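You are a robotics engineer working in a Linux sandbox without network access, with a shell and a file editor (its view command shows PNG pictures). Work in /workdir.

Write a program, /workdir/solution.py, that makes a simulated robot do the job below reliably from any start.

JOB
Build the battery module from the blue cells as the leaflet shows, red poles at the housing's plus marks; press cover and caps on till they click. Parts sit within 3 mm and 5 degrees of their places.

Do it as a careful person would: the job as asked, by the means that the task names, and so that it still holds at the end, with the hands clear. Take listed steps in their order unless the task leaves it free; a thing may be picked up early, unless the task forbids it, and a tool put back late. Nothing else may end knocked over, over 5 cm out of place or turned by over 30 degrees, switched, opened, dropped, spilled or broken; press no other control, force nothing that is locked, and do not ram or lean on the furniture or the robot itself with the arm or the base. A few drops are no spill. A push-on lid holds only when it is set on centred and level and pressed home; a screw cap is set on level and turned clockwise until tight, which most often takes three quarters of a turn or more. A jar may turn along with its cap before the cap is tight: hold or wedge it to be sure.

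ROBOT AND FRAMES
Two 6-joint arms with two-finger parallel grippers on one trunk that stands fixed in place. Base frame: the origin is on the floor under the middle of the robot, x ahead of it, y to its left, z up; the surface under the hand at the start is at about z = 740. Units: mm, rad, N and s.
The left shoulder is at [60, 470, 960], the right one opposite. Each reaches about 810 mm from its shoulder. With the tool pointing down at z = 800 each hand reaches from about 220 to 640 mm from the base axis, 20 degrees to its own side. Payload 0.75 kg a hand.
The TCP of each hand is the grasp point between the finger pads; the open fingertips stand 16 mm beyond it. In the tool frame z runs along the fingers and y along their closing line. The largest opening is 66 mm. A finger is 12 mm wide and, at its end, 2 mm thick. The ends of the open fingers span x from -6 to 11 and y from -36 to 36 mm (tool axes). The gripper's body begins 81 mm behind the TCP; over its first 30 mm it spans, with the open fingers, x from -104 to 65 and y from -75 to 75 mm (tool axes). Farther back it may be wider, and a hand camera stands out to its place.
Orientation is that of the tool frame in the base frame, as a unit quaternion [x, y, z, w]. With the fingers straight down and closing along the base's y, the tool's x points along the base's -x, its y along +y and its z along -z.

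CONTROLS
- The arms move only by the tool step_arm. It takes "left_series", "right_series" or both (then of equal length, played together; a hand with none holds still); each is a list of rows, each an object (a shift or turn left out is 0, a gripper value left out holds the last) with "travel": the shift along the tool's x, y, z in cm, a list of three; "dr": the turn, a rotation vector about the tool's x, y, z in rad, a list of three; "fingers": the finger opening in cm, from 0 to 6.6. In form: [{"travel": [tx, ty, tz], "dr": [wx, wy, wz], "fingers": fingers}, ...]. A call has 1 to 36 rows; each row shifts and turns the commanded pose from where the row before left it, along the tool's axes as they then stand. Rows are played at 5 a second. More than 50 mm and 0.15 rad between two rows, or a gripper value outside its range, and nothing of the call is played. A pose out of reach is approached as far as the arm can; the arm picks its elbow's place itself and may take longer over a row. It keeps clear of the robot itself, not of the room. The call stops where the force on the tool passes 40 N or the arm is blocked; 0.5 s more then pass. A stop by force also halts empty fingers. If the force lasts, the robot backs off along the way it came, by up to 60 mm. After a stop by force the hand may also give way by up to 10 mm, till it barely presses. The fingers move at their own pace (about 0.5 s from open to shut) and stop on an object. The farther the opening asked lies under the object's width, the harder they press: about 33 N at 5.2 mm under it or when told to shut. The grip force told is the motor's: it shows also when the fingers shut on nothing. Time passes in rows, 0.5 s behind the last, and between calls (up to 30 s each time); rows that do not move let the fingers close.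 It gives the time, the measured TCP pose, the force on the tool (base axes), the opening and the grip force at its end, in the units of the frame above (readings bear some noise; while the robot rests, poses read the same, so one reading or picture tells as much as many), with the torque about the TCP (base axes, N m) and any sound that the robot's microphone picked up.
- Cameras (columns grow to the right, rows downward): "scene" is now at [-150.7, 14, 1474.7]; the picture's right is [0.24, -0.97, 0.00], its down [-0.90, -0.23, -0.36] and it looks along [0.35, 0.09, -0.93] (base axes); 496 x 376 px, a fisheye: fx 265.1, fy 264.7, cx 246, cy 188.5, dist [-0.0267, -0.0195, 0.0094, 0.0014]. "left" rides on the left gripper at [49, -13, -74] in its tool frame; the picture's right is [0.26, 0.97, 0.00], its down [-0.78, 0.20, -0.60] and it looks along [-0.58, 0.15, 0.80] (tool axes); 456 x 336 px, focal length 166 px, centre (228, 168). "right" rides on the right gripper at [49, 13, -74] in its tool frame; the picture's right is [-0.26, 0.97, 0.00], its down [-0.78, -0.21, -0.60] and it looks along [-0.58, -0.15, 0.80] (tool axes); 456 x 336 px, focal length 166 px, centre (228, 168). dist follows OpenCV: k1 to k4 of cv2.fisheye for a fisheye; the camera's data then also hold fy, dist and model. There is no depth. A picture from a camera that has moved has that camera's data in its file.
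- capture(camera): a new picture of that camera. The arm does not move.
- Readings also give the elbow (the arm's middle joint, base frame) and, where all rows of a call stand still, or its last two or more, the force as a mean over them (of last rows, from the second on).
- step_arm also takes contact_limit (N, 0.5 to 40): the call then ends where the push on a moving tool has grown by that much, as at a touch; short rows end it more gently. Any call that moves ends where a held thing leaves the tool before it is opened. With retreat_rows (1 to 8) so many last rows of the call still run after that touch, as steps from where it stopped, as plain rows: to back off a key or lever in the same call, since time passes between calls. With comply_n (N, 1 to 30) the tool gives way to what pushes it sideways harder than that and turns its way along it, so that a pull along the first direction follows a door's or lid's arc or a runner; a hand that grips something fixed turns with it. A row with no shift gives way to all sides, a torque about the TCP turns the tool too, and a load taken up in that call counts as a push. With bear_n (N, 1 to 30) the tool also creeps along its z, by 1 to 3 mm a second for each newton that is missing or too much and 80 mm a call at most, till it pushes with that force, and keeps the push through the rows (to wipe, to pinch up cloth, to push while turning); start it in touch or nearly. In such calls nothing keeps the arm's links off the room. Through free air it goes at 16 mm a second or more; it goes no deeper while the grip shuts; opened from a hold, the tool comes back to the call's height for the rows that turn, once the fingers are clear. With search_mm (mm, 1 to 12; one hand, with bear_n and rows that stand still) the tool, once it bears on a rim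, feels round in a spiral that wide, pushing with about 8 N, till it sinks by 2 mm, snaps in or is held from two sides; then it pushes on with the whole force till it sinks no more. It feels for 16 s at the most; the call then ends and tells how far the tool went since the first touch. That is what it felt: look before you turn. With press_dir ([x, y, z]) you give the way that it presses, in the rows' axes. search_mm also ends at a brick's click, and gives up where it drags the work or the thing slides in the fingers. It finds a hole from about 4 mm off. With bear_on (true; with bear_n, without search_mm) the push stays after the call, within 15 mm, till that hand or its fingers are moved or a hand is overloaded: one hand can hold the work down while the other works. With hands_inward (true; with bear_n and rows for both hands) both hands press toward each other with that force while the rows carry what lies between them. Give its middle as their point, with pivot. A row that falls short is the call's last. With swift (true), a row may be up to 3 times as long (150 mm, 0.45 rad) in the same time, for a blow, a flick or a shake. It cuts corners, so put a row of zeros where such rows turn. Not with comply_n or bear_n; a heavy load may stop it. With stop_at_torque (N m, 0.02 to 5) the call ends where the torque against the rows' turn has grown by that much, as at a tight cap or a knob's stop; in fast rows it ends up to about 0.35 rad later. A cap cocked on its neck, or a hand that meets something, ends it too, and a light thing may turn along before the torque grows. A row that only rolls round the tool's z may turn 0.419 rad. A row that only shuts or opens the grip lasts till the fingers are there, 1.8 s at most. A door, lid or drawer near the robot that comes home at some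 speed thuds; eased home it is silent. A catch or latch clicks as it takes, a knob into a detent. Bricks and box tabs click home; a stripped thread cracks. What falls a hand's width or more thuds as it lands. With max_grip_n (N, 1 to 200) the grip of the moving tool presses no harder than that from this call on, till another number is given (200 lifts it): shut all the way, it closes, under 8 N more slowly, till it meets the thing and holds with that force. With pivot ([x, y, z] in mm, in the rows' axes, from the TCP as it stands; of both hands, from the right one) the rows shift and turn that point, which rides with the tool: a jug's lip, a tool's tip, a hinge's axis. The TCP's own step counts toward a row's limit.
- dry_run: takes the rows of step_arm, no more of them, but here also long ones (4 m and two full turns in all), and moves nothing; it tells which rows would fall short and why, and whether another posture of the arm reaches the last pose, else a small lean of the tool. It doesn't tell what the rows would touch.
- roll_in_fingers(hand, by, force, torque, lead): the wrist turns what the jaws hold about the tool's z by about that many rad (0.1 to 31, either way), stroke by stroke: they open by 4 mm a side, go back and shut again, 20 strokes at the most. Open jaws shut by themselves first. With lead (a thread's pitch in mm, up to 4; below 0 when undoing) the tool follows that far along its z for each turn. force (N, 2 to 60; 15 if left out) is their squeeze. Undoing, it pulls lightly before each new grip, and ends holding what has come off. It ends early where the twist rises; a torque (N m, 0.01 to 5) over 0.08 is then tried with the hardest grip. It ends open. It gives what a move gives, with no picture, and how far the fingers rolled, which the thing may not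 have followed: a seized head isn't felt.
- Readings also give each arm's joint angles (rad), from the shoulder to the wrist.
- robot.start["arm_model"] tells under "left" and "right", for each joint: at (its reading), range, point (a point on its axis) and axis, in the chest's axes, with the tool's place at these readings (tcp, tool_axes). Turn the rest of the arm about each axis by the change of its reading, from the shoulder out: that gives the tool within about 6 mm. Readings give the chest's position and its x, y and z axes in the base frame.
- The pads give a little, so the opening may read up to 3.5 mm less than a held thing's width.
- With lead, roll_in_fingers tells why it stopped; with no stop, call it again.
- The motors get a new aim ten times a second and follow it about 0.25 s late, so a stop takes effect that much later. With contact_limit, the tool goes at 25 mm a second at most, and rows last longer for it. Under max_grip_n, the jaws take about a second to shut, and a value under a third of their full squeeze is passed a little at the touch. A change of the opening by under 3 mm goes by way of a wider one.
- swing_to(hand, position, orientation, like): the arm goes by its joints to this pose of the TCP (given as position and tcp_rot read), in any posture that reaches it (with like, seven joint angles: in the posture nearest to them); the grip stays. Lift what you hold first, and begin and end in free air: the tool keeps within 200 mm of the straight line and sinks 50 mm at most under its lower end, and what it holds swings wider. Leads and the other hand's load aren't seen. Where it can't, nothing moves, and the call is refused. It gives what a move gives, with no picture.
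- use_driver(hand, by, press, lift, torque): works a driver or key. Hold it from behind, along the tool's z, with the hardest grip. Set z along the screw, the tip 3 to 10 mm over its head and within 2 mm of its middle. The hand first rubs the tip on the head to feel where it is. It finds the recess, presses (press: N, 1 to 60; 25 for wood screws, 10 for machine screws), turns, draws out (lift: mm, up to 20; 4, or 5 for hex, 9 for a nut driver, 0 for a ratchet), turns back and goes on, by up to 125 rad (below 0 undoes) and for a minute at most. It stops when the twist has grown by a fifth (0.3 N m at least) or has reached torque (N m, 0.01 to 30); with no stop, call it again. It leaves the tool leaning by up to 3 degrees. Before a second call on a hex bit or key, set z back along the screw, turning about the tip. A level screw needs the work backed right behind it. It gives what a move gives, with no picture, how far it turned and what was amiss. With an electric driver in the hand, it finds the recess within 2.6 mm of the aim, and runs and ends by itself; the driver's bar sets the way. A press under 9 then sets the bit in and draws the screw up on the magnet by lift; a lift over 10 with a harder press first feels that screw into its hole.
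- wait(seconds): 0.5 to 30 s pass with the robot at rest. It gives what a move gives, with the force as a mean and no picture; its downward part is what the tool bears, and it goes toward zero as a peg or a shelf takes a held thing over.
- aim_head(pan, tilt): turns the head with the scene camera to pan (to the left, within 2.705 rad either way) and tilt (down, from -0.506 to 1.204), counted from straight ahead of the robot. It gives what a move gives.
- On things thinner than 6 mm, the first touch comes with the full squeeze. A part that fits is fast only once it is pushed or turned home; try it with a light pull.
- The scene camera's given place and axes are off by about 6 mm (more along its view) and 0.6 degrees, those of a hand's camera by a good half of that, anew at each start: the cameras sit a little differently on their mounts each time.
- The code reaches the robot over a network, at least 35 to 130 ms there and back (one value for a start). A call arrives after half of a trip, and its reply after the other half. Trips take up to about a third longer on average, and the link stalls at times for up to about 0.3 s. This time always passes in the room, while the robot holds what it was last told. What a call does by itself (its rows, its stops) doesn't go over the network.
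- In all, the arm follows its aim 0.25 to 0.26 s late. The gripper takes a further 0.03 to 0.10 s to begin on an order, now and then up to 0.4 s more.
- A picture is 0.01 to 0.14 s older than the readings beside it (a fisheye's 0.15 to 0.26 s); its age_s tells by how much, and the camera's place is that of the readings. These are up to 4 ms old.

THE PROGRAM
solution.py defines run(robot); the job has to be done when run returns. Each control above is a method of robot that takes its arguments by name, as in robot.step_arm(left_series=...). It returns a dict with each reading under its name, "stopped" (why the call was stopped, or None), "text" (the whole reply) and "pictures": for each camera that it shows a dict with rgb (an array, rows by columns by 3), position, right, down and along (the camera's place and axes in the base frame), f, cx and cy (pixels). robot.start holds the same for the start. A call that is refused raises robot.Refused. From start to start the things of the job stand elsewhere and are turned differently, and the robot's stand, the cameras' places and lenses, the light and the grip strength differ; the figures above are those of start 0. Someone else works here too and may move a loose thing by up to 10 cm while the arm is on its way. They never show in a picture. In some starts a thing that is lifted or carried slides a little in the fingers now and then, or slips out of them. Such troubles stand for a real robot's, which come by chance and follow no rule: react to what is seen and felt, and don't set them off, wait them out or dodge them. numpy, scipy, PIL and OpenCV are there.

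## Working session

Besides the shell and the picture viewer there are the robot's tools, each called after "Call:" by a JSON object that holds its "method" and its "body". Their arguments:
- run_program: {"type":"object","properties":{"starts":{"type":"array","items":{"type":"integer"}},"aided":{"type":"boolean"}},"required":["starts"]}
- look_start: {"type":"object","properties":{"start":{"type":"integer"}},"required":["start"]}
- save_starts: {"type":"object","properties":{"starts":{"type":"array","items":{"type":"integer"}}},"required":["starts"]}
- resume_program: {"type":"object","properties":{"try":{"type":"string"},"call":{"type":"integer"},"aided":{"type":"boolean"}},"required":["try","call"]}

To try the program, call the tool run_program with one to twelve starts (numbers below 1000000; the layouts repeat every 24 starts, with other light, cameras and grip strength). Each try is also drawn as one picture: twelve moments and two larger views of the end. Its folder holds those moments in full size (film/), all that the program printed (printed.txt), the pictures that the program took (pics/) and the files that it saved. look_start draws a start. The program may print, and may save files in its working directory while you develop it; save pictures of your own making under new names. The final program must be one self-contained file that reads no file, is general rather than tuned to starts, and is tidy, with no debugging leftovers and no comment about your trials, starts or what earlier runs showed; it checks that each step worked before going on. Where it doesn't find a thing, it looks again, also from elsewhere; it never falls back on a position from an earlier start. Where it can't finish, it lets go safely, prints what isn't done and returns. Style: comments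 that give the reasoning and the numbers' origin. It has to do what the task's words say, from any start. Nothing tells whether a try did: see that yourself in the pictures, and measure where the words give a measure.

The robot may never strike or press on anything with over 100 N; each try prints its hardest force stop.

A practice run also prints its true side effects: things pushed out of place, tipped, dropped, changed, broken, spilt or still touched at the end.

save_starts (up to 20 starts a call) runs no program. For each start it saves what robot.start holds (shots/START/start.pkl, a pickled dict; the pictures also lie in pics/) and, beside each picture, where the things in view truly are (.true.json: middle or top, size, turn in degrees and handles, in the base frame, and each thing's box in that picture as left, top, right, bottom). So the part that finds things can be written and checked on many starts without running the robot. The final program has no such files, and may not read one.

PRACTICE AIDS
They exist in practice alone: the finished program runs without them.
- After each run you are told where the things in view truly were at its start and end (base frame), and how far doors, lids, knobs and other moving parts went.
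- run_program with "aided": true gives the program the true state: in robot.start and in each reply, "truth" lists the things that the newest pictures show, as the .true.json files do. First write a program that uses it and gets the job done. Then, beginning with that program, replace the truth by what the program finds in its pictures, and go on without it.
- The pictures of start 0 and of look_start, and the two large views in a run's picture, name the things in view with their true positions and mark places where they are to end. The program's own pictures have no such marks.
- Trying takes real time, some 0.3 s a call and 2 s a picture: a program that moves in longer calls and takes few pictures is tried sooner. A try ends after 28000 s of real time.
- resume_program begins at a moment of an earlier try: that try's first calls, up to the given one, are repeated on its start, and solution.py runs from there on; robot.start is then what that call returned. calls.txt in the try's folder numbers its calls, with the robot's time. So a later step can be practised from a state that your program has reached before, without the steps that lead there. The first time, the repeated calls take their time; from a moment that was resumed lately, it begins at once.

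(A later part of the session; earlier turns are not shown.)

```bash
cd /workdir && cat src/e_plans.py src/f_arms.py
```

```text
# ------------------------------------------------------------------------------------------------------------- planning

TIP = np.array([3.5, 0, 16.3])      # midway between the fingertips, in the tool's axes
HOVER = 45.0                        # a grasp is looked at from this far above, and a part is lifted as far
EASY = 4.0                          # costs up to here leave ample room and reach
HOPELESS = 100.0                    # costs from here on mean too little room or reach
DARING = 150.0                      # up to here it is only the margins that are used up: worth a try if all else fails
STOP_COST = 3.0                     # what putting a part down on the way is worth avoiding
LAST_RESORT = 25.0                  # the cost of putting it down anywhere, in the hope that it then lies better

# The outline of the hand, from the task's figures and from pictures of it.
BODY = np.vstack([grid((-17, 0, 17), np.linspace(-75, 75, 13), (-73, -98)),      # the bar that the fingers slide on
                  grid((45, 63), (-24, 0, 24), (-73, -92)),                      # the two cameras
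                  grid(np.linspace(-118, -40, 7), np.linspace(-22, 22, 4), [-92]), grid((-72, -118), both(22), [-137]),
                  disc(0, 0, 35, (-135, -160, -185, -210, -235), 8)])            # the wrist


def finger_points(backs, gaps):
    """Points on the fingers, so far back from their tips; they taper toward the tips."""
    back, across, outer, sign, gap = grid(backs, (-1, 0, 1), (0, 1), both(1), gaps).T
    thickness = np.where(outer, np.minimum(2.5 + 0.44 * back, 26), 0.1 * back)
    width = np.interp(back, (0, 62, 70, 88), (5.5, 29, 22, 20))
    return np.c_[TIP[0] + across * width, sign * (gap / 2 + thickness), TIP[2] - back]


def hand_points(*gaps):
    return np.vstack([finger_points((0, 4, 8, 13, 19, 26, 34, 43, 53, 62, 78), gaps), BODY]).astype(np.float32)


@dataclass(eq=False)
class Grasps:
    """Grasps of one width. Rough ones hold a part well enough to move it on the mat, but not to build it in."""
    poses: np.ndarray           # of the tool, in the part's axes
    costs: np.ndarray
    width: float
    opening: float
    rough: bool = False

    def only(self, chosen):
        return replace(self, poses=self.poses[chosen], costs=self.costs[chosen])


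def pinches(tips, yaws, leans, width, opening, cost=0.0, rolls=(0,), rough=False):
    """Grasps with the fingertips at given points of the part, the hand leaning about the closing line.

    A leaning or rolled hand dips one corner of its fingertips, so it is set higher by as much. The more it leans, the
    farther it reaches past the point, or it would hold a small part by the very edge of its pads.
    """
    index, yaw, lean, roll = grid(range(len(tips)), yaws, np.union1d(leans, np.negative(leans)), rolls).T
    tips = np.array(tips, float)[index.astype(int)]
    tips[:, 2] += 5 * np.abs(np.sin(lean * DEG)) + width / 2 * np.abs(np.sin(roll * DEG))
    poses = (shift(tips) @ turn(Z, yaw * DEG) @ shift(np.outer(-4 * np.sin(lean * DEG), X)) @ turn(X, roll * DEG)
             @ turn(Y, lean * DEG) @ DOWN @ shift(-TIP))
    return Grasps(poses, cost + (lean / 40) ** 2 + (tips[:, 0] / 50) ** 2 + (roll / 12) ** 2, width, opening, rough)


LEANS = (0, 12, 22, 30, 38, 45, 55, 65)
OVERREACH = 6.0         # the thin carrier is held this far up the fingers if it can be, so that it may slide a little
OVERTURNED = (135, 145, 160, 180)
SKEW = np.add.outer((0, 180), (-14, -7, 0, 7, 14)).ravel()
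STRAP_GRASPS = [pinches([(0, 0, 1.5)], (0, 180), LEANS, 12.8, 22), pinches([(0, 0, 3.5)], (90, 270), LEANS, 8.6, 15, 0.7)]
CAP_GRASPS = [pinches([(0, 0, 6)], range(0, 360, 20), LEANS[::2], 15.5, 26)]
GRASPS = {CELL: [pinches([(0, 0, 71)], (0, 180), LEANS + (75,), 56, 66),
                 pinches([(-5, 0, 79), (5, 0, 79)], (0, 180), LEANS, 56, 66, 1.5),
                 pinches([(0, 0, 71)], (90, 270), LEANS[:6], 25, 36, 0.5),
                 pinches(grid([0], [0], (25, 45, 65)), SKEW, range(0, 180, 10), 57, 66, 3, (-14, -7, 0, 7, 14), True)],
          CARRIER: [pinches(grid((-30, 0, 30), [0], [-OVERREACH]), (0, 180), LEANS[:4], 58.4, 66),
                    pinches(grid((-60, -30, 0, 30, 60), [0], [0.8]), (0, 180), LEANS[:4], 58.4, 66, 2),
                    pinches(grid(range(-90, 91, 15), [0], [0.8]), SKEW, LEANS[:6], 59, 66, 3, rough=True),
                    pinches(grid(range(-60, 61, 30), [0], [5]), SKEW, OVERTURNED, 59, 66, rough=True)],
          COVER: [pinches(grid((-50, -25, 0, 25, 50), [0], [4]), (0, 180), LEANS[:5], 58.2, 66),
                  pinches(grid(range(-60, 61, 15), [0], [4]), SKEW, LEANS[:6], 59, 66, 3, (-7, 0, 7), True),
                  pinches(grid(range(-60, 61, 30), [0], [9]), SKEW, OVERTURNED, 59, 66, rough=True)],
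          COPPER_STRAP: STRAP_GRASPS, SILVER_STRAP: STRAP_GRASPS, RED_CAP: CAP_GRASPS, BLACK_CAP: CAP_GRASPS}
FROM_ANY_SIDE = pinches([(0, 0, 0)], range(0, 360, 6), range(0, 61, 3), 15, 25, 3, np.linspace(-27, 27, 9), True)


def rough_grasps(part):
    """A small part can be pinched however it lies, wherever the fingers pass it; a standing one also by its very top."""
    heights = apply(part.pose, part.kind.shape.corners)[:, 2]
    low, costs = np.full(len(FROM_ANY_SIDE.poses), heights.min() + 3.3), FROM_ANY_SIDE.costs
    high = heights.max() - 3.5 - FROM_ANY_SIDE.width * np.abs(FROM_ANY_SIDE.poses[:, 2, 1])     # for the upper finger
    tools = np.vstack([shift(np.outer(level, Z) + part.middle * (1, 1, 0)) @ FROM_ANY_SIDE.poses for level in (low, high)])
    fingertips = apply(tools, finger_points((0, 4, 8, 13), [FROM_ANY_SIDE.opening]))
    usable = (Relief([part]).height(fingertips, 2) < fingertips[..., 2] + 1).all(1)
    usable &= np.r_[low < high + 1.5, (high > low + 1.5) & (abs(part.pose[2, 2]) > 0.9)]
    return replace(FROM_ANY_SIDE, poses=inv(part.pose) @ tools, costs=np.r_[costs, costs + 6]).only(usable)


def effort(world, relief, side, grasps, poses, lift=HOVER):
    """The cost of holding a part by each grasp (rows) at each pose (columns), with room to rise from there."""
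    tools = (poses @ grasps.poses[:, None]).reshape(-1, 4, 4)
    hard = np.maximum(strain(world.joints(side, tools)), strain(world.joints(side, shift(lift * Z) @ tools)))
    hard += 10 * ramp(np.abs(tools[:, 2, 1]), 0.4, 1)       # one finger much above the other can't pass the part
    points = hand_points(grasps.width, grasps.opening)
    back = TIP[2] - points[:, 2]                            # farther back the points are sparser and less well known
    needed, wanted = 0.04 * back - 1, 5 + 0.15 * back
    worst, mean = np.ones((2, len(tools)))
    reached = np.flatnonzero(hard < 1.3)
    for batch in np.array_split(reached, len(reached) // 1000 + 1):
        room = relief.clearance(apply(tools[batch].astype(np.float32), points))
        tight = np.clip((wanted - room) / (wanted - needed), 0, 2)
        worst[batch], mean[batch] = tight.max(1), (tight ** 2).mean(1)
    beyond = np.maximum(hard, worst)
    costs = 2 * hard ** 2 + 8 * worst ** 6 + 10 * mean + HOPELESS * beyond * (beyond >= 1)
    for mishap in world.mishaps:        # within about 30 mm and 40 degrees of one, something else is tried first
        alike = ramp(np.linalg.norm((tools - mishap)[:, :3] * (30, 30, 30, 1), axis=(1, 2)), 40, 15)
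        costs += (5 + 0.1 * costs) * alike
    return costs.reshape(len(grasps.poses), len(poses)) + grasps.costs[:, None] / 2


def free_places(world, relief, kind, count, tilt=0):
    """Random poses, tilted by up to so many degrees, in which a part could be put down with 8 mm to spare all round."""
    rests = np.array([kind.rests[k] for k in ((0, 0, 1, 2) if kind is CELL else (0,))] * count)[:count]
    random, middle = world.rng.uniform, world.housing.middle[1]
    yaws, spins = random(0, 2 * np.pi, (2, count))
    drop = 10 * (tilt > 0)      # a part that is held askew may have the fingertips under it
    places = random((200, middle - 450, TABLE), (650, middle + 450, TABLE + drop), (count, 3))
    poses = kind.resting(turn(X, random(0, tilt * DEG, count)) @ turn(Z, spins) @ rests, places, yaws)
    spots = apply(poses, kind.shape.spots[::6])
    return poses[(world.on_mat(spots, 12) & (relief.height(spots, 8) == TABLE)).all(1)]


@dataclass
class Leg:
    """One pick and one place: in the module (home), at a stop on the mat, or else wherever there is room."""
    cost: float
    part: Thing
    side: str
    grasp: Grasps
    home: bool
    stop: np.ndarray = None


def ways_to_pick(world, part, *without):
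    """Hands with their grasps, and the cost of picking the part up by each grasp if the other things named were gone."""
    relief, holds, costs = world.relief(part, *without), [], []

    def offer(grasps):
        for side in SIDES:
            efforts = effort(world, relief, side, grasps, part.pose[None])[:, 0]
            best = np.argsort(efforts)[:8 if grasps.rough else None]    # of the many rough grasps, a few will do
            holds.append((side, grasps.only(best)))
            costs.extend(efforts[best])

    for grasps in GRASPS[part.kind]:
        offer(grasps)
    if part.kind in SMALL and min(costs) > EASY:
        offer(rough_grasps(part))
    spots = apply(part.pose, part.kind.shape.spots)
    buried = np.mean(relief.height(spots) > spots[:, 2].max() + 1)
    return holds, np.array(costs) + 30 * buried


def in_the_way(world, part):
    """A loose neighbour without which the part would be much easier to pick up, if there is one."""
    def distance(thing):
        return np.linalg.norm(thing.middle - part.middle)

    cost = ways_to_pick(world, part)[1].min()
    near = sorted((thing for thing in world.things if thing.kind in PARTS and not thing.built_in and thing is not part
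                   and distance(thing) < 170 and cost > LAST_RESORT / 2), key=distance)
    for count, thing in enumerate(near, 1):
        if ways_to_pick(world, part, *near[:count])[1].min() < cost - 10:
            return thing
    return None


def plan(world, part, goals, lift, later=None, stops=(1500, 6000)):
    """The first leg of the cheapest way to bring a part to one of the goals, trying so many stops on the mat.

    With later, the relief as it will be when the part's turn comes, the leg only takes it to a better place to wait.
    """
    relief = world.relief(part)
    holds, picks = ways_to_pick(world, part)
    rows = [(side, grasps.only([k])) for side, grasps in holds for k in range(len(grasps.poses))]

    def table(relief, poses, rise=HOVER):
        return np.vstack([effort(world, relief, side, grasps, poses, rise) for side, grasps in holds])

    home = table(relief, goals, lift).min(1) + [HOPELESS * grasp.rough for _, grasp in rows]
    onward, via = np.full(len(rows), LAST_RESORT) if later else np.minimum(home, LAST_RESORT), [None] * len(rows)
    for count, enough in zip(stops, (STOP_COST + EASY, LAST_RESORT)):
        if (picks + onward).min() < enough:
            break
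        places = free_places(world, later or relief, part.kind, count)
        at_stop = table(later or relief, places)
        for _ in range(3):
            through = at_stop + (at_stop + np.minimum(home, onward)[:, None]).min(0) + STOP_COST
            for row in np.flatnonzero(through.min(1, initial=np.inf) < onward):
                onward[row], via[row] = through[row].min(), places[through[row].argmin()]
    costs = np.where(picks < DARING, picks + onward, np.inf)
    row = costs.argmin()
    return Leg(costs[row], part, *rows[row], onward[row] == home[row], via[row])


def route(world, side, start, end, points):
    """Joint angles from one posture to another. Both ends are raised until the points on the tool pass freely."""
    relief = world.relief()

    def raised(joints):
        """The tool straight above, leaning outward as far as the arm's reach demands."""
        tool = world.tool(side, joints)
        axis = unit(np.cross(tool[:3, 3] - SHOULDER[side], Z))
        postures = [joints]
        for height in (40, 80, 130, 190):
            options = world.joints(side, shift(tool[:3, 3] + height * Z) @ turn(axis, np.arange(0, 50, 4) * DEG)
                                   @ frame(tool[:3, :3]))
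            usable = (strain(options) < 0.9) & (np.abs(options - postures[-1]).max(1) < 1.2)
            if usable.any():
                postures.append(options[usable.argmax()])
        return postures

    def through(postures):
        return np.vstack([postures[0]] + [np.linspace(a, b, int(np.abs(b - a).max() / 0.04) + 2)[1:]
                                          for a, b in zip(postures, postures[1:])])

    def cost(path):
        room = relief.clearance(apply(world.tool(side, path).astype(np.float32), points)).min(1)
        return 0.02 * len(path) + (ramp(room, 30, 0) ** 2).sum() + 20 * (room < 0).sum()

    up, down = raised(start), raised(end)
    return min((through(up[:a + 1] + down[b::-1]) for a in range(len(up)) for b in range(len(down))), key=cost)


# ----------------------------------------------------------------------------------------------------------------- arms
# A joint comes to rest off its command: by SAG for each N m of weight, and short by its friction. Both were fitted to
# readings, with these masses (link, place, kg), and are added to the rows in advance.

MASSES = ((1, 0.7 * UPPER_ARM, 0.79), (2, 105 * Z, 0.32), (3, -45 * Z, 0.41), (4, 40 * Z, 0.115), (5, (-10, 0, 95), 0.65))
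SAG = np.array([0, 2.8, 2.6, 15, 9.5, 0]) / 1000
FRICTION = np.array([4.7, 4.4, 5.3, 1, 1, 4.6]) / 1000
LOAD_FRICTION = np.array([0, 1.1, 0.45, 2.5, 1.5, 0]) / 1000
SCATTER = spread(0.8, 0.13)         # every call's aim is off by about this, anew each time
UNSURE = spread(10, 1.5)            # how well the command is known after the robot has changed it by itself
BRISK, GENTLE, CREEP = 30.0, 14.0, 4.0      # mm a row; 300 mm count as 1 rad


def torques(joints, load):
    frames, total = chain(joints), np.zeros(joints.shape)
    for last, place, mass in MASSES + ((5, HAND * Z, load),):
        centre = apply(frames[last], np.array([place], float))[..., 0, :]
        for joint in range(last + 1):
            moment = np.cross(centre - frames[joint][..., :3, 3], -9.81e-3 * mass * Z)
            total[..., joint] += (frames[joint][..., :3, :3] @ AXES[joint] * moment).sum(-1)
    return total


def eased(length):
    """Stations along a way of so many full rows, with a soft start and a softer end."""
    for count in range(1, 99):
        speeds = np.minimum(1, np.minimum(np.arange(1, count + 1) / 2.5, np.arange(count, 0, -1) / 4))
        if speeds.sum() >= length:
            return np.cumsum(speeds) * length / speeds.sum()


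def row_lengths(joints):
    """The tool's steps from each posture to the next, and their sizes in mm."""
    tools = chain(joints)[-1]
    steps = untwist(inv(tools[:-1]) @ tools[1:])
    return steps, np.maximum(np.linalg.norm(steps[:, :3], axis=1), 300 * np.linalg.norm(steps[:, 3:], axis=1))


class Arm:
    """Moves one arm in true poses: the world's estimate of its errors and its sag and friction are allowed for.

    Rows only add to the robot's command, which can't be read. So the command (aim, as joint angles) and the strength of
    the friction are estimated by a small Kalman filter from where free moves end.
    """

    def __init__(self, robot, world, side):
        self.robot, self.world, self.side = robot, world, side
        self.reply, self.palette = robot.start, Palette()
        self.held, self.sounds = None, ""
        self.friction, self.covariance = 1.0, np.diag([0] * 6 + [0.15 ** 2])
        self.aim, self.ways = self.command(self.joints, 0), np.zeros(6)
        self.doubt_aim(spread(2, 0.4))

    @property
    def joints(self):
        return read_joints(self.reply, self.side)

    @property
    def tool(self):
        return self.world.tool(self.side, self.joints)

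    @property
    def gap(self):
        return self.reply[self.side + "_finger_gap"]

    # ---- the command

    def yielding(self, joints, push=0):
        """The sag and the friction of each joint, in rad, while the tool pushes down with so many N."""
        weight = torques(joints, (self.held.kind.mass if self.held else 0) - push / 9.81)
        return SAG * weight, FRICTION + LOAD_FRICTION * np.abs(weight)

    def command(self, joints, ways, push=0):
        """What to command for the joints to arrive at these angles, each coming from the given way (-1 to 1)."""
        sag, friction = self.yielding(joints, push)
        return joints - sag + ways * self.friction * friction

    def doubt_aim(self, doubt):
        carry = adjoint(chain(self.aim)[-1]) * doubt
        self.covariance[:6, :6] += carry @ carry.T

    def learn(self, miss, moved):
        """One update of the filter after a free move. Returns whether the miss can be put down to the command."""
        to_joints = np.linalg.inv(jacobian(self.aim))
        rows = np.c_[to_joints @ adjoint(inv(chain(self.aim)[-1])), -self.ways * self.yielding(self.joints)[1]]
        # A joint that hardly moved may stick anywhere within its friction, and so tells nothing.
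        noise = np.where((np.abs(self.ways) > 0.99) & (np.abs(moved) > 0.01), 0.0015, 0.02)
        total = rows @ self.covariance @ rows.T + (to_joints * SCATTER ** 2) @ to_joints.T + np.diag(noise ** 2)
        if miss @ np.linalg.solve(total, miss) > 60:
            self.doubt_aim(UNSURE)
            return False
        gain = self.covariance @ rows.T @ np.linalg.inv(total)
        change = gain @ miss
        self.aim, self.friction = self.aim + rows[:, :6] @ change[:6], self.friction + change[6]
        self.covariance = self.covariance - gain @ rows @ self.covariance
        self.doubt_aim(spread(0.08, 0.01))
        return True

    def call(self, rows, **options):
        try:
            self.reply = self.robot.step_arm(**{self.side + "_series": rows}, **options)
        except self.robot.Refused as refusal:
            raise Setback(f"a move was refused: {refusal}") from refusal
        self.sounds += str(self.reply.get("heard", ""))
        if self.reply["stopped"] or options:
            self.aim = self.command(self.joints, 0, options.get("bear_n", 0))
            self.doubt_aim(UNSURE)
        return self.reply["stopped"]

    def send(self, aims, opening=None):
        """Plays a series of commands, split up where a row would be too long. Returns why it was stopped, if it was."""
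        aims = np.vstack([self.aim, aims])
        while (long := np.flatnonzero(row_lengths(aims)[1] > 42)).size:
            aims = np.insert(aims, long + 1, (aims[long] + aims[long + 1]) / 2, 0)
        steps = row_lengths(aims)[0]
        for first in range(0, len(steps), 35):
            rows = [{"travel": (step[:3] / 10).tolist(), "dr": step[3:].tolist()} for step in steps[first:first + 35]]
            if opening is not None:
                rows[0]["fingers"] = opening / 10
            if stopped := self.call(rows + [{}]):
                return stopped
            self.aim = aims[first + len(rows)]
        return None

    def play(self, path, pace, opening=None):
        """Follows joint angles. Returns why it was stopped, if it was."""
        path = np.vstack([self.joints, path])
        marks = np.r_[0, np.cumsum(row_lengths(path)[1] / pace + 1e-9)]
        calls = int(marks[-1] / 30) + 1
        for number in range(calls):
            stations = number * marks[-1] / calls + eased(marks[-1] / calls)
            targets = np.array([np.interp(stations, marks, angles) for angles in path.T]).T
            # A joint that has less than 1.5 mrad to go is left in the middle of its friction, where it stays put.
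            ways = [np.zeros(6)]
            for change in np.diff(targets, axis=0, prepend=self.joints[None]):
                ways.append(np.clip(ways[-1] + change / 0.0015, -1, 1))
            self.ways = ways[-1]
            if stopped := self.send(self.command(targets, np.array(ways[1:])), opening):
                return stopped
        return None

    # ---- moves

    def line(self, *poses):
        """Joint angles that take the tool straight from each pose to the next."""
        shares = np.arange(1, 13) / 12
        return np.vstack([self.world.joints(self.side, start @ twist(np.outer(shares, untwist(inv(start) @ end))))
                          for start, end in zip((self.tool,) + poses, poses)])

    def off(self, pose, points):
        """How far points that ride on the tool are from where this pose of it would have them."""
        return apply(self.tool, points) - apply(pose, points)

    def move(self, path, pace=GENTLE, opening=None):
        """A move through free air."""
        def missed():
            return np.abs(self.off(self.world.tool(self.side, path[-1]), TIP[None])).max()

        start = self.joints
        stopped = self.play(path, pace, opening)
        if not stopped and self.learn(self.joints - path[-1], self.joints - start) and missed() > 6:
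            stopped = self.play(path[-1:], GENTLE)
        if stopped or missed() > 9:
            raise Setback(stopped or f"something is in the way of the {self.side} hand")

    def travel(self, pose, opening=None):
        points = hand_points(self.gap, self.gap if opening is None else opening)
        if self.held:
            points = np.vstack([points, apply(self.held.pose, self.held.kind.shape.spots[::4])])
        path = route(self.world, self.side, self.joints, self.world.joints(self.side, pose), points)
        self.move(path[1:], BRISK, opening)

    def rise(self, height):
        self.move(self.line(shift(height * Z) @ self.tool))

    def lower(self, pose, height, pace):
        """Comes straight down onto a pose from that height, having made up for any sideways error above it.

        The arm gives by about 1 mm for each N, so a touch on the way is gentle.
        """
        if stopped := self.play(self.line(shift(height * Z) @ pose, pose), pace):
            raise Setback(stopped)

    def press(self, force):
        """Pushes straight down and eases off again, by commanding the sag that such a force would cause."""
        pushes = force * np.r_[np.linspace(0.1, 1, 8), 1, 1, np.linspace(0.8, 0, 5)]
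        if stopped := self.send([self.command(self.joints, self.ways * (push > 0), push) for push in pushes]):
            raise Setback(stopped)

    def feel_for_hole(self):
        self.call([{}], bear_n=8, search_mm=4, press_dir=(-self.tool[2, :3]).tolist())

    def grip(self, opening):
        self.call([{"fingers": opening / 10}, {}])

    def capture(self):
        reply = self.robot.capture(camera=self.side)
        self.sounds += str(reply.get("heard", ""))
        picture = Picture(self.side, reply["pictures"][self.side], self.palette, self.reply)
        self.world.place_camera(picture)
        return picture
```

```bash
cd /workdir && cat src/g_job.py
```

```text
# ------------------------------------------------------------------------------------------------------------- the job

def hand_pose(side, x, y, z, yaw, lean):
    """A pose given for the left hand, mirrored for the right one."""
    sign = 1 if side == "left" else -1
    return shift((x, sign * y, z)) @ turn(Z, sign * yaw * DEG) @ turn(Y, -lean * DEG) @ DOWN


PARKED = (220, 560, 1080, 30, 0)
# Views that between them show the whole mat from two sides or more, and turn every joint so that its zero can be told.
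TOUR = ((370, 140, 980, -15, 8), (330, 110, 970, -125, -5), (470, 250, 980, -90, 10), (520, 110, 980, -50, 28),
        (600, 230, 1020, -15, 22), (560, 330, 1020, 110, -8), (540, 450, 1020, 0, 0), (350, 400, 990, 20, -12),
        (300, 300, 990, -140, -15))
FINGERTIPS = TIP + grid([0], both(10), [0])
VIEWS = pinches([(0, 0, 0)], range(0, 360, 30), (0, 15, 30, 45), 66, 66)
VIEWS.poses = VIEWS.poses @ shift((40, 0, -170))    # from there the spot shows well clear of the fingers
CAPS = (RED_CAP, BLACK_CAP)
PRESSED = (COVER,) + CAPS
RUN_UP = 15.0           # joints stick in short moves, so a part is lined up while it comes down this far


@dataclass(eq=False)
class Step:
    """One part of the leaflet, at its place in the housing's axes."""
    kind: Kind
    place: tuple
    yaws: tuple                 # degrees; all of these are right
    entry: float                # how far above its place it first meets the module
    part: Thing = None

    @property
    def lift(self):
        return 112 if self.kind is CELL else self.entry + RUN_UP    # a cell has to pass over the studs of the others

    @property
    def marks(self):
        """The points by which the part's place is judged."""
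        return self.kind.studs if self.kind is CELL else self.kind.holes


def leaflet():
    """Cells 1, 3 and 5 red pole forward, 2, 4 and 6 the other way; the straps then join all six in a row."""
    steps = [Step(CELL, (SLOTS[slot], 0, FLOOR), (180 * (slot % 2),), 45) for slot in (0, 2, 4, 1, 3, 5)]
    steps.append(Step(CARRIER, (0, 0, 94), (0,), 11))
    steps += [Step(COPPER_STRAP, (x, POLE, 98.7), (0, 180), 6.5) for x in (-60, 0, 60)]
    steps += [Step(COPPER_STRAP, (x, -POLE, 98.7), (0, 180), 6.5) for x in both(30)]
    steps += [Step(SILVER_STRAP, (x, -POLE, 98.7), (0, 180), 13.5) for x in both(90)]
    steps.append(Step(COVER, (0, 0, 98), (0, 180), 10))
    return steps + [Step(kind, (x, -POLE, 100.7), tuple(range(0, 360, 20)), 11.5)
                    for kind, x in zip(CAPS, both(END_STUD))]


def squared(kind, pose):
    """A part's pose in the tool once the jaws have shut: they turn its nearest pair of faces flat against them."""
    closing = pose[1, :3]
    faces = np.eye(3)[np.abs(closing).argmax()]
    if kind in CAPS and not faces[2]:
        faces = unit(closing * (1, 1, 0))
    normal = pose[:3, :3] @ faces * np.sign(faces @ closing)
    pose = shift(TIP) @ twist(np.r_[0, 0, 0, unit(np.cross(normal, Y)) * np.arccos(min(normal[1], 1))]) @ shift(-TIP) @ pose
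    return shift(-apply(pose, kind.shape.middle[None])[0, 1] * Y) @ pose


class Job:
    def __init__(self, robot):
        self.robot, self.world, self.palette = robot, World(), Palette()
        self.arms = {side: Arm(robot, self.world, side) for side in SIDES}
        self.steps = leaflet()
        self.lost = []          # kinds of parts that went astray, each with the spot where it was last known

    # ---- looking

    def park(self, side):
        arm, pose = self.arms[side], hand_pose(side, *PARKED)
        if np.abs(arm.off(pose, FINGERTIPS)).max() > 40:
            arm.travel(pose)

    def use(self, side):
        """Only one arm is over the table at a time."""
        self.park(SIDES[side == "left"])
        return self.arms[side]

    def overview(self):
        for side in SIDES:
            self.park(side)
        picture = Picture("scene", self.robot.capture(camera="scene")["pictures"]["scene"], self.palette, None)
        self.world.place_camera(picture)
        return picture

    def tour(self, variety=0):
        """Pictures from all views of the TOUR, each turned at random by up to so many degrees."""
        for side in SIDES:
            arm = self.use(side)
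            for view in TOUR:
                poses = hand_pose(side, *view) @ turn(Z, self.world.rng.uniform(-variety, variety, 3) * DEG)
                arm.travel(poses[strain(self.world.joints(side, poses)).argmin()], 66)
                yield arm.capture()

    def look_round(self, spot):
        """Pictures of a spot from up to three sides, by the hand that gets there best."""
        relief, place = self.world.relief(), shift((*spot[:2], np.clip(spot[2], TABLE + 20, TABLE + 70)))
        costs = {side: effort(self.world, relief, side, VIEWS, place[None], 0).reshape(3, -1) for side in SIDES}
        side = min(SIDES, key=lambda side: np.minimum(costs[side].min(1), 20).sum())
        for poses, sector in zip(VIEWS.poses.reshape(3, -1, 4, 4), costs[side]):
            if sector.min() < HOPELESS:
                self.use(side).travel(place @ poses[sector.argmin()], 66)
                yield self.arms[side].capture()

    def observed(self, pictures):
        pictures = list(pictures)
        for picture in pictures:
            self.world.observe(picture)
        return pictures

    def find_missing(self, kinds, pictures, near=None):
        """Finds missing parts in the pictures. What these bear out only weakly is looked at from close by."""
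        world = self.world
        for _ in range(3):
            known = world.things.copy()
            world.find_parts(pictures, kinds, near=near, unusual=True)
            doubtful = [part for part in world.things if part not in known and world.presence(part, pictures) < 0.5]
            for part in doubtful:
                close = self.observed(self.look_round(part.middle))
                note("DOUBT", part.kind.name, part.middle, world.presence(part, pictures), world.presence(part, close))
                world.weed_out([part], close)
                pictures = pictures + close
            if all(part in world.things for part in doubtful):
                return

    def survey(self, pans):
        self.world.things.clear()
        self.robot.aim_head(pan=next(pans), tilt=0.85)
        picture = self.overview()
        self.world.find_station(picture)
        pictures = [picture, *self.tour()]
        self.world.take_stock(pictures)
        self.find_missing(PARTS, pictures)
        return True

    def search(self, kind, spot=None):
        """Looks for missing parts of a kind: round the spot where one was last, then over the whole mat."""
        pictures = []
        if spot is not None and self.world.missing(kind):
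            pictures = self.observed(self.look_round(spot))
            self.find_missing([kind], pictures, (spot, 150))
        if self.world.missing(kind):
            self.find_missing([kind], pictures + self.observed(self.tour(25)))

    def look(self, arm, part):
        """Measures a part, and all else in view, with the hand's camera. Returns whether the part is there."""
        return self.world.measure(part, arm.capture())

    def lose(self, part, spot, why, tries=1):
        self.world.things.remove(part)
        self.lost.append((part.kind, spot))
        raise Setback(f"the {part.kind.name} {why}", tries)

    # ---- where parts belong

    def places(self, step):
        """The poses at which a step's part may end, fitted to the studs as they truly stand."""
        housing, pose = self.world.housing.pose, shift(step.place)
        if step.kind is not CELL:
            studs = np.vstack([apply(inv(housing) @ done.part.pose, done.kind.studs)[:, :2]
                               for done in self.steps if done.part and done.kind.studs is not None] + [np.zeros(2)])
            holes = step.kind.holes[:, :2]
            misses = studs[None] - (holes + step.place[:2])[:, None]
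            misses = misses[np.arange(len(holes)), np.linalg.norm(misses, axis=2).argmin(1)]
            if np.abs(misses).max() < 6:
                rows = np.vstack([[(1, 0, -y), (0, 1, x)] for x, y in holes])
                x, y, yaw = np.linalg.lstsq(rows, misses.ravel(), rcond=None)[0]
                pose = pose @ shift((x, y, 0)) @ turn(Z, yaw)
        return housing @ pose @ turn(Z, np.array(step.yaws) * DEG)

    def goals(self, step):
        """Where the hand needs room: fingers that reach below the carrier may stop on the cells and let it drop."""
        return shift((OVERREACH + 3) * Z * (step.kind is CARRIER)) @ self.places(step)

    def misfit(self, step, pose):
        """Below 1 where a part at this pose sits in its place. One that rests on a stud or rim is 4 mm higher or more."""
        misses = np.abs(apply(pose, step.marks) - apply(self.places(step), step.marks)) / (3.5, 3.5, 3)
        return max(misses.max((1, 2)).min(), np.arccos(min(pose[2, 2], 1)) / (10 * DEG))

    def on_module(self, part):
        return (np.abs(apply(inv(self.world.housing.pose), part.middle[None])[0, :2]) < (125, 38)).all()

    # ---- handling

    def pick(self, leg):
        arm, part, grasp = self.use(leg.side), leg.part, leg.grasp.poses[0]
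        planned = part.pose @ grasp
        arm.travel(shift(HOVER * Z) @ planned, leg.grasp.opening)
        if not self.look(arm, part):
            self.lose(part, planned[:3, 3], "is not where it was")
        if np.abs(apply(part.pose @ grasp, FINGERTIPS) - apply(planned, FINGERTIPS)).max() > 7:
            raise Setback(f"the {part.kind.name} lies otherwise than was thought")
        # The fingertips had better graze the mat than miss the edge of a thin part.
        target, allowance = part.pose @ grasp, -0.7 * Z
        for height in (HOVER - RUN_UP, RUN_UP, RUN_UP):
            arm.lower(shift(allowance) @ target, height, GENTLE)
            miss = arm.off(target, TIP[None])[0]
            if np.abs(miss[:2]).max() < 2.2 and miss[2] < (0.8 if part.kind is CARRIER else 2):
                break
            allowance = allowance - np.clip(miss, -4, 4) / 2
        # A rough grasp will do as long as the fingertips get past the part's top.
        spare = apply(part.pose, part.kind.shape.corners)[:, 2].max() - 3 - apply(target, TIP[None])[0, 2]
        if np.abs(miss[:2]).max() > 4.5 or miss[2] > max(4.5, spare * leg.grasp.rough):
            raise Setback(f"the fingers don't get down to the {part.kind.name}")
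        arm.grip(0)
        if not 0.45 * leg.grasp.width < arm.gap < leg.grasp.width + 6:
            missed = f"the fingers shut to {arm.gap:.1f} mm, not on the {part.kind.name}"
            arm.grip(leg.grasp.opening)
            raise Setback(missed)
        part.pose, part.hand, arm.held = squared(part.kind, inv(arm.tool) @ part.pose), arm.side, part
        self.world.doubt(part, spread((1, 0.5, 1), (1.5, 3, 1.5)))
        arm.rise(HOVER)
        self.check_hold(arm)
        return arm

    def check_hold(self, arm):
        """Measures anew how the part sits in the fingers, since it may slide at any time."""
        if arm.gap < 4 or not self.look(arm, arm.held):
            raise Setback(f"the {arm.held.kind.name} doesn't sit in the hand as it should")

    def holding(self, arm):
        return Grasps(inv(arm.held.pose)[None], np.zeros(1), arm.gap, min(arm.gap + 9, 66))

    def easiest(self, arm, poses, lift=HOVER):
        """Which of the poses the held part is best brought to, and at what cost."""
        costs = effort(self.world, self.world.relief(), arm.side, self.holding(arm), poses, lift)[0]
        return costs.argmin(), costs.min()

    def let_go(self, arm):
        """Opens the fingers, rises, and looks at the part where it stays."""
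        part, opening = arm.held, self.holding(arm).opening
        part.pose, part.hand, arm.held = arm.tool @ part.pose, None, None
        self.world.doubt(part, spread(1, 1.5))
        arm.grip(opening)
        arm.rise(HOVER)
        if not self.look(arm, part):
            self.lose(part, part.middle, "did not stay where it was put")

    def put_down(self, arm, stop=None):
        """Sets the held part on the mat: at the planned stop, or else as nearly upright as the hand can hold it."""
        part = arm.held
        for tilt in (0, 20, 40, 60, 90, 180):
            if stop is None or self.easiest(arm, stop[None])[1] >= HOPELESS:
                stops = free_places(self.world, self.world.relief(), part.kind, 6000, tilt)
                stop = stops[self.easiest(arm, stops)[0]]
        arm.travel(shift(HOVER * Z) @ stop @ inv(part.pose))
        self.look(arm, part)
        arm.lower(shift(-Z) @ stop @ inv(part.pose), HOVER - RUN_UP, 2 * CREEP)
        self.let_go(arm)

    def build_in(self, arm, step):
        part = arm.held
        choice, cost = self.easiest(arm, self.goals(step), step.lift)
        if cost >= DARING:
            raise Setback(f"the {part.kind.name} can't be built in as it is held")

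        def above(height):
            return shift(height * Z) @ self.places(step)[choice] @ inv(part.pose)

        def height():
            return arm.off(above(0), apply(part.pose, step.marks))[:, 2].mean()

        arm.travel(above(step.lift))
        if step.kind is CELL:
            self.check_hold(arm)
            arm.move(arm.line(above(step.lift - 6), above(step.entry + RUN_UP)))
        # A cell first goes only 12 mm into its slot: if it lands on the rim instead, it pushes with about 10 N.
        depth = step.entry - 12 if step.kind is CELL else -2
        arm.sounds = ""
        for attempt in range(5):
            self.check_hold(arm)
            arm.lower(above(depth), step.entry + 3 - depth, CREEP)
            note("down", arm.off(above(max(depth, 0)), apply(part.pose, step.marks)).mean(0))
            if attempt and height() > max(depth, 0) + 3 and "snap" not in arm.sounds:
                arm.feel_for_hole()
                note("searched", arm.off(above(max(depth, 0)), apply(part.pose, step.marks)).mean(0))
            if step.kind is CELL and height() < step.entry - 5:
                arm.play(arm.line(above(-2)), GENTLE)
                if height() > 2.5:
                    arm.press(10)
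                note("down", arm.off(above(0), apply(part.pose, step.marks)).mean(0))
            for force in (10, 18, 26) if step.kind in PRESSED else ():
                if "snap" not in arm.sounds and height() < step.entry - 3:
                    arm.press(force)
                    note("pressed", force, arm.off(above(0), apply(part.pose, step.marks)).mean(0))
            if "snap" in arm.sounds and step.kind in PRESSED:
                break
            self.check_hold(arm)
            note("held misfit", self.misfit(step, arm.tool @ part.pose))
            # A cell or the carrier that is nearly down slides the rest of the way by its own weight.
            slack = 2.6 if step.kind in (CELL, CARRIER) else 1
            if step.kind not in PRESSED and self.misfit(step, arm.tool @ part.pose) < slack:
                break
            arm.rise(step.entry + RUN_UP - height())
        else:
            if step.kind in CAPS:       # both ends look alike, so it may well be upside down
                part.pose = part.pose @ shift(2 * step.kind.shape.middle) @ turn(X, np.pi)
            raise Setback(f"the {part.kind.name} does not go into its place")
        self.let_go(arm)
        note("misfit", self.misfit(step, part.pose), untwist(inv(self.places(step)[choice]) @ part.pose)[:3])
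        if self.misfit(step, part.pose) >= 1 and step.kind not in PRESSED:
            raise Setback(f"the {part.kind.name} does not sit in its place")
        self.accept(step, part)

    def accept(self, step, part):
        """Ticks a step off. That its part rests on the module tells the filter how level it is, and how high."""
        step.part, part.built_in = part, True
        if step.kind not in PRESSED:
            place = max(self.places(step), key=lambda place: place[:3, 0] @ part.pose[:3, 0])
            self.world.tie(part, self.world.housing, place, spread((1.5, 1.5, 0.4), (0.4, 0.4, 2)))

    def recover(self):
        """Brings the hands into a known state, empty and clear of everything, and finds what went astray."""
        for arm in self.arms.values():
            if arm.held and arm.gap < 4:
                self.world.things.remove(arm.held)
                self.lost.append((arm.held.kind, arm.tool[:3, 3] * (1, 1, 0)))
                arm.held = None
            if arm.held:
                self.put_down(arm)
        while self.lost:
            self.search(*self.lost.pop())

    def attempt(self, action, *arguments, tries=20):
        """Repeats an action until it tells that it is through."""
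        while tries > 0:
            try:
                self.recover()
                if action(*arguments):
                    return True
                tries -= 1
            except (Setback, ValueError) as setback:        # the latter: a fit or a plan with nothing to go by
                print("Setback:", setback)
                self.world.mishaps += [arm.tool for arm in self.arms.values()]
                tries -= getattr(setback, "tries", 1)
        return False

    # ---- the order of work

    def module(self):
        return [Thing(step.kind, self.places(step)[0], None) for step in self.steps]

    def move_aside(self, part, limit):
        """Puts a part where it can wait for its turn, unless that costs more than the limit. Returns whether it did."""
        step = next(step for step in self.steps if step.kind is part.kind and not step.part)
        later = Relief([thing for thing in self.world.things if thing is not part] + self.module())
        leg = plan(self.world, part, self.goals(step), step.lift, later)
        note("ROOM", leg)
        if leg.cost < limit:
            self.put_down(self.pick(leg), leg.stop)
        return leg.cost < limit

    def clear_way(self, part):
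        """Moves aside a neighbour that keeps the hand from a part. Returns whether it did."""
        neighbour = in_the_way(self.world, part)
        return neighbour is not None and self.move_aside(neighbour, HOPELESS)

    def make_room(self):
        """Moves a part that the finished module would shut in, while the housing is empty. Returns if none is left."""
        world = self.world
        staying = [thing for thing in world.things if thing.kind not in (CELL, CARRIER)]
        for part in (part for kind in (CARRIER, COVER) + SMALL for part in world.all_of(kind)):
            later = Relief([thing for thing in staying if thing is not part] + self.module())
            cost = min(effort(world, later, side, grasps, part.pose[None]).min()
                       for side in SIDES for grasps in GRASPS[part.kind] if not grasps.rough)
            limit = np.inf if cost >= HOPELESS else cost + 2 * STOP_COST + EASY
            if cost > 6 and (cost >= HOPELESS and self.clear_way(part) or self.move_aside(part, limit)):
                return False
        return True

    def fell_into_place(self, step, part):
        """Whether a part that got out of the fingers sits right all the same, as pictures from several sides show."""
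        if step.kind in PRESSED or self.misfit(step, part.pose) > 1.5:
            return False
        found = [self.world.measure(part, picture) for picture in self.look_round(part.middle)]
        return any(found) and self.misfit(step, part.pose) < 1

    def advance(self, step):
        """Takes a part one leg nearer to the step's place. Returns whether it is there."""
        def loose(kind=step.kind):
            return [part for part in self.world.all_of(kind) if not part.built_in]

        if not loose():
            self.search(step.kind)
        if not loose():
            for cover in loose(COVER) if step.kind in SMALL else ():    # the last thing left that could hide it
                self.move_aside(cover, HOPELESS)
            raise Setback(f"no {step.kind.name} is to be seen", 5)
        parts = [part for part in loose() if self.on_module(part)][:1] or loose()
        if self.fell_into_place(step, parts[0]):
            self.accept(step, parts[0])
            return True
        goals = self.goals(step)
        part = min(parts, key=lambda part: plan(self.world, part, goals, step.lift, stops=()).cost)
        if self.clear_way(part):
            return False
        leg = plan(self.world, part, goals, step.lift)
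        note("LEG", leg)
        if leg.cost == np.inf:
            self.lose(part, part.middle, "can't be reached", 3)
        arm = self.pick(leg)
        if leg.home:
            self.build_in(arm, step)
        else:
            self.put_down(arm, leg.stop)
        return step.part is not None

    def build(self):
        if not self.attempt(self.survey, iter((0.05, -0.2, 0.3)), tries=3):
            return
        self.attempt(self.make_room)
        for step in self.steps:
            if not self.attempt(self.advance, step):
                return

    def withdraw(self):
        for side in SIDES:
            self.park(side)
        return True


def run(robot):
    job = Job(robot)
    job.build()
    job.attempt(job.withdraw, tries=4)
    undone = [step.kind.name for step in job.steps if not step.part]
    print("Not done: " + ", ".join(undone) if undone else "The module is built.")
```

```bash
cd /workdir && cat dev/tail.py dev/rep.py dev/tr.sh build.sh dev/tlook.py dev/snap.py; ls dev runs | head -150
```

```text
# ---- dev only
import time, pickle, os, re
np.set_printoptions(precision=1, suppress=True, linewidth=200)
_log = open('trace.txt', 'w', buffering=1); _print = print; _n = [0]; _job = [None]; _truth = [[]]; _calls = [0]; _H = [None]
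_NAME = {'blue cell': CELL, 'module housing': HOUSING, 'busbar carrier': CARRIER, 'copper strap': COPPER_STRAP, 'silver strap': SILVER_STRAP, 'busbar cover': COVER, 'red pole cap': RED_CAP, 'black pole cap': BLACK_CAP}
def print(*a):
    _print(*a, file=_log)
    if not str(a[0]).startswith('Setback'): _print(*a)
def _t(*a): _print(*a, file=_log)
def note(*a):
    def f(x):
        if isinstance(x, Leg): return f"{x.part.kind.name} {x.part.middle.round()} up{x.part.pose[2,2]:.2f} {x.side} cost {x.cost:.1f} home {x.home} stop {None if x.stop is None else x.stop[:2,3].round()} rough {x.grasp.rough} w{x.grasp.width} lean {np.degrees(np.arccos(-(x.part.pose@x.grasp.poses[0])[2,2])):.0f}"
        return f'{x:.2f}' if isinstance(x, float) else x
    _t('' if a[0].isupper() else '  ', *map(f, a))
def _wrap(cls, name, after):
    f = getattr(cls, name)
    def g(self, *a, **k):
        r = f(self, *a, **k); after(self, r, *a, **k); return r
    setattr(cls, name, g)
class _Robot:
    def __init__(s, r): s.r = r; s.start = r.start; s.Refused = r.Refused
    def __getattr__(s, name):
        def g(**k):
            r = getattr(s.r, name)(**k); _calls[0] += 1
            if name == 'capture':
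                _truth[0] = r.get('truth', []); s.data = r['pictures'][k['camera']]
                for t in _truth[0]:
                    if t['name'] == 'module housing': _H[0] = t
            return r
        return g
def _call(s, r, rows, **o):
    o = {k: v for k, v in o.items() if k != 'press_dir'}
    extra = [k + ':' + str(v) for k, v in s.reply.items() if k not in _keys and k not in ('truth', 'stopped', 'text', 'pictures') and 'allow a turn' not in k and 'mean force' not in k and 'stops so far' not in k]
    _t(f"    {'CALL' if r or extra or o else 'call'}#{_calls[0]} t{s.reply['time_s']:.0f} {s.side[0]} n{len(rows)} {o or ''} gap{s.gap:.1f} F{np.round(s.reply[s.side+'_ft_force']).astype(int)} {r or ''} {extra or ''}")
_text = [0]
_wrap(Arm, 'call', _call)
def _play(s, r, path, pace, *a, **k):
    e = s.tool[:3, 3] - s.world.tool(s.side, path[-1])[:3, 3]
    _t(f"      miss {e.round(1)} q {((s.joints-path[-1])*1e3).round(1)} way {s.ways.round(1)} fr [{s.friction:.2f}] at {s.joints.round(3).tolist()} aim {s.aim.round(4).tolist()}")
_wrap(Arm, 'play', _play)
_wrap(Arm, 'learn', lambda s, r, *a: r or _t('   UNEXPLAINED miss', (a[0]*1e3).round()))
def _overlay(w, p, k=2):
    im = cv2.resize(p.rgb, None, fx=k, fy=k, interpolation=cv2.INTER_CUBIC); sc = w.scene(p)
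    for i in range(len(w.things)):
        for u in p.project(apply(sc[i][1], p.outline(sc, i)[0])): cv2.circle(im, tuple(np.round(((u+.5)*k-.5)*4).astype(int)), 3, (255, 255, 0), -1, cv2.LINE_AA, 2)
    return im
def _state(w):
    return dict(things=[(t.kind.name, t.pose, t.slots, t.hand, t.built_in) for t in w.things], errors=dict(w.errors), mounts=dict(w.mounts), seen_at=dict(w.seen_at), cov=w.covariance.copy(), mat=w.mat.solids[0])
_obs = World.observe
def _observe(s, p, *a, **k):
    r = _obs(s, p, *a, **k); s.last = p, r; s.seen = getattr(s, 'seen', []) + [r]; return r
World.observe = _observe
def _true(w, part, tool=None):
    c = [t for t in _truth[0] if _NAME.get(t['name']) is part.kind]
    if not c or not _H[0]: return ''
    pose = part.pose if tool is None else tool @ part.pose
    m = apply(inv(w.housing.pose) @ pose, part.kind.shape.middle[None])[0]
    H = shift((*_H[0]['centre'][:2], 746)) @ turn(Z, _H[0]['yaw'] * DEG)
    q = apply(inv(H), np.array([t['centre'] for t in c], float)); i = np.linalg.norm(q - m, axis=1).argmin()
    return f"true {q[i].round(1)} yaw {(c[i]['yaw']-_H[0]['yaw']+90)%180-90:.0f} tilt {c[i]['tilt']} err {(m-q[i]).round(1)}"
_lk = Job.look
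def _look(s, arm, part, *a, **k):
    w = s.world; st = _state(w); before = part.pose; pal = (arm.palette.mat, arm.palette.level); _n[0] += 1
    w.seen = []; r = _lk(s, arm, part, *a, **k); p, ag = w.last
    d = untwist(inv(before) @ part.pose); data = dict(s.robot.data); data['rgb'] = cv2.imencode('.png', data['rgb'])[1]
    pickle.dump(dict(st, part=w.things.index(part), side=arm.side, data=data, palette=pal, truth=_truth[0], H=_H[0], reply={k: v for k, v in arm.reply.items() if k not in ('truth', 'pictures', 'text')}), open(f'snap{_n[0]:03d}.pkl', 'wb'))
    _t(f"    look#{_n[0]} {part.kind.name} held={bool(part.hand)} ok={r} pres {w.presence(part,[p]):.2f} agree {'/'.join('%.2f' % a.get(part,-1) for a in w.seen)} d {d[:3].round(1)} {(d[3:]/DEG).round(1)} {_true(w, part, arm.tool if part.hand else None)}")
    cv2.imwrite(f'look{_n[0]:03d}.jpg', _overlay(w, p)[..., ::-1], [cv2.IMWRITE_JPEG_QUALITY, 85])
    return r
Job.look = _look
def _survey(s, r, *a):
    pickle.dump(_state(s.world), open('survey.pkl', 'wb'))
    _t('SURVEY', [(k.name[:6], len(s.world.all_of(k))) for k in PARTS if len(s.world.all_of(k)) != k.count], s.world.things[0].middle.round(), 'cpu %.0f' % time.process_time())
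_wrap(Job, 'survey', _survey)
def _search(s, r, kind, spot=None):
    _t('SEARCHED', kind.name, spot, '->', [(t.middle.round().tolist(), round(t.pose[2, 2], 2)) for t in s.world.all_of(kind) if not t.built_in], 'missing' * s.world.missing(kind), _true(s.world, s.world.things[-1]))
_wrap(Job, 'search', _search)
_run = run
def run(robot):
    global _keys
    _keys = set(robot.start)
    try: _run(_Robot(robot))
    except Exception:
        import traceback; _t(traceback.format_exc()); _print('CRASH', traceback.format_exc()[-150:])
    finally: _t('END cpu %.0f calls %d' % (time.process_time(), _calls[0]))
def rep(f,*pairs):
    f='/workdir/src/'+f.replace('.py','')+'.py';s=open(f).read()
    for a,b in pairs:
        assert s.count(a)==1,(f,a,s.count(a))
        s=s.replace(a,b)
    open(f,'w').write(s)
def cut(f,a,b,new):
    f='/workdir/src/'+f.replace('.py','')+'.py';s=open(f).read()
    assert s.count(a)==1,(a,s.count(a));i=s.index(a);j=s.index(b,i) if b else len(s)
    open(f,'w').write(s[:i]+new+s[j:])
#!/bin/bash
# tr.sh dir [pattern] : trace without calls
grep -v -E "^      miss|^    call|\]  \[.stops so far:[^,]*, the hardest at [0-9]* N.\]$" /workdir/runs/$1/trace.txt | cut -c1-${2:-200}
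#!/bin/bash
# build.sh [tail]: concatenates src/*.py (and a dev-only tail) into solution.py
cd /workdir; cat src/*.py > dev/sol.py
if [ -n "$1" ]; then cat dev/head.py src/*.py "$@" > solution.py; else cat src/*.py > solution.py; fi
python3 -m pyflakes solution.py 2>/dev/null | grep -v "unable to detect" | head; python3 -c "import ast;ast.parse(open('solution.py').read())"
import sys,time
from snap import *
# offline: every saved look again with World.measure; prints the ones that fail or are far off
fs=[f for pat in sys.argv[1].split(',') for f in sorted(glob.glob(f'/workdir/runs/{pat}/snap*.pkl'))][::int(sys.argv[2]) if len(sys.argv)>2 else 1]
R=[]
for f in fs:
    s,w,p,part=load(f);e0=error(s,w,p,part)[1];seen=[];ob=w.observe
    w.observe=lambda p:(seen.append(ob(p)),seen[-1])[1]
    t=time.time();ok=w.measure(part,p);q,e=error(s,w,p,part);pr=w.presence(part,[p])
    R.append((part.kind.name,bool(part.hand),ok,e,time.time()-t))
    if not ok or np.abs(e).max()>3 or len(seen)>1: print(f[-15:-4],part.kind.name,part.hand,ok,'e0',e0,'e',e,'ag',np.array([a.get(part,-1) for a in seen])*10,'pr %.2f'%pr,flush=True)
for k in sorted({r[:2] for r in R}):
    E=np.array([r[3] for r in R if r[:2]==k and r[2] and np.abs(r[3]).max()<6]);print(k,len(E),'mean',E.mean(0),'sd',E.std(0))
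print('time',np.mean([r[4] for r in R]))
import pickle,glob
from sol import *
np.set_printoptions(precision=1,suppress=True,linewidth=190)
KIND={k.name:k for k in FIXTURES+PARTS}
NAME = {'blue cell': CELL, 'module housing': HOUSING, 'busbar carrier': CARRIER, 'copper strap': COPPER_STRAP, 'silver strap': SILVER_STRAP, 'busbar cover': COVER, 'red pole cap': RED_CAP, 'black pole cap': BLACK_CAP}
def world_of(s):
    w=World();w.things=[Thing(KIND[n],p,sl,h,b) for n,p,sl,h,b in s['things']];w.errors={k:v.copy() for k,v in s['errors'].items()};w.mounts=dict(s['mounts']);w.seen_at=dict(s['seen_at']);w.covariance=s['cov'].copy();w.mat=Shape([(s['mat'],MAT)]);return w
def load(f):
    s=pickle.load(open(f,'rb'));w=world_of(s);d=dict(s['data']);d['rgb']=cv2.imdecode(d['rgb'],1)
    pal=Palette();pal.mat,pal.level=s['palette'];p=Picture(s['side'],d,pal,s['reply']);w.place_camera(p)
    return s,w,p,w.things[s['part']]
def error(s,w,p,part):
    c=[t for t in s['truth'] if NAME.get(t['name']) is part.kind]
    if not c: return np.full(3,np.nan),np.full(3,np.nan)
    pose=w.tool(p.camera,p.joints)@part.pose if part.hand else part.pose
    m=apply(inv(w.housing.pose)@pose,part.kind.shape.middle[None])[0]
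    H=shift((*s['H']['centre'][:2],746))@turn(Z,s['H']['yaw']*DEG)
    q=apply(inv(H),np.array([t['centre'] for t in c],float));i=np.linalg.norm(q-m,axis=1).argmin()
    return q[i],m-q[i]
def overlay(w,p,k=2,fingers=True):
    im=cv2.resize(p.rgb,None,fx=k,fy=k,interpolation=cv2.INTER_CUBIC);sc=w.scene(p)
    for i in list(range(len(w.things)))+([len(sc)-2,len(sc)-1] if fingers else []):
        for u in p.project(apply(sc[i][1],p.outline(sc,i)[0])): cv2.circle(im,tuple(np.round(((u+.5)*k-.5)*4).astype(int)),3,(255,255,0) if i<len(w.things) else (255,0,0),-1,cv2.LINE_AA,2)
    return im
dev:
__pycache__
all.sh
cm.py
cm2.py
cm3.py
col1.py
col2.py
col3.py
col4.py
colours.pkl
e1.py
em.py
em2.py
ex.py
exp_limit.py
f3.pkl
fit1.pkl
fit2.py
fitall.py
fitall2.py
fitfinger.py
fr.py
fr2.py
fr3.py
fr4.py
grip1.py
head.py
kin.py
lay.py
m.py
models0.py
mont.py
mount.pkl
ortho.py
p2_1.pkl
p2_14.pkl
p2_29.pkl
p2_4.pkl
p2_5.pkl
p2_8.pkl
p2a.txt
p2b.txt
pics.py
plot.py
prep.py
prep2.py
rect.py
rep.py
show.py
snap.py
sol.py
sol_old.py
survey_run.py
t1.py
t10.py
t11.py
t12.py
t13.py
t14.py
t15.py
t16.py
t17.py
t18.py
t19.py
t2.py
t20.py
t21.py
t3.py
t4.py
t5.py
t6.py
t7.py
t8.py
t9.py
tail.py
tcol.py
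tcover.py
thouse.py
tjob.py
tleaf.py
tlook.py
tmount.py
tplan.py
tr.sh
tsurv2.py
tsurvey.py
vis0.py

runs:
002_start1
004_start3
005_start11
006_start27
006_start3
007_start1
007_start14
007_start29
007_start4
007_start5
007_start8
008_start4
009_start4
010_start48
010_start49
010_start50
010_start51
010_start52
010_start53
010_start54
010_start55
010_start56
010_start57
010_start58
010_start59
011_start60
011_start61
011_start62
011_start63
011_start64
011_start65
011_start66
011_start67
011_start68
011_start69
011_start70
011_start71
012_start4
013_start72
013_start76
014_start100
014_start101
014_start102
014_start103
014_start96
014_start97
014_start98
014_start99
015_start4
016_start104
016_start105
016_start106
016_start107
016_start108
016_start109
017_start3
018_start120
018_start121
018_start122
018_start123
```

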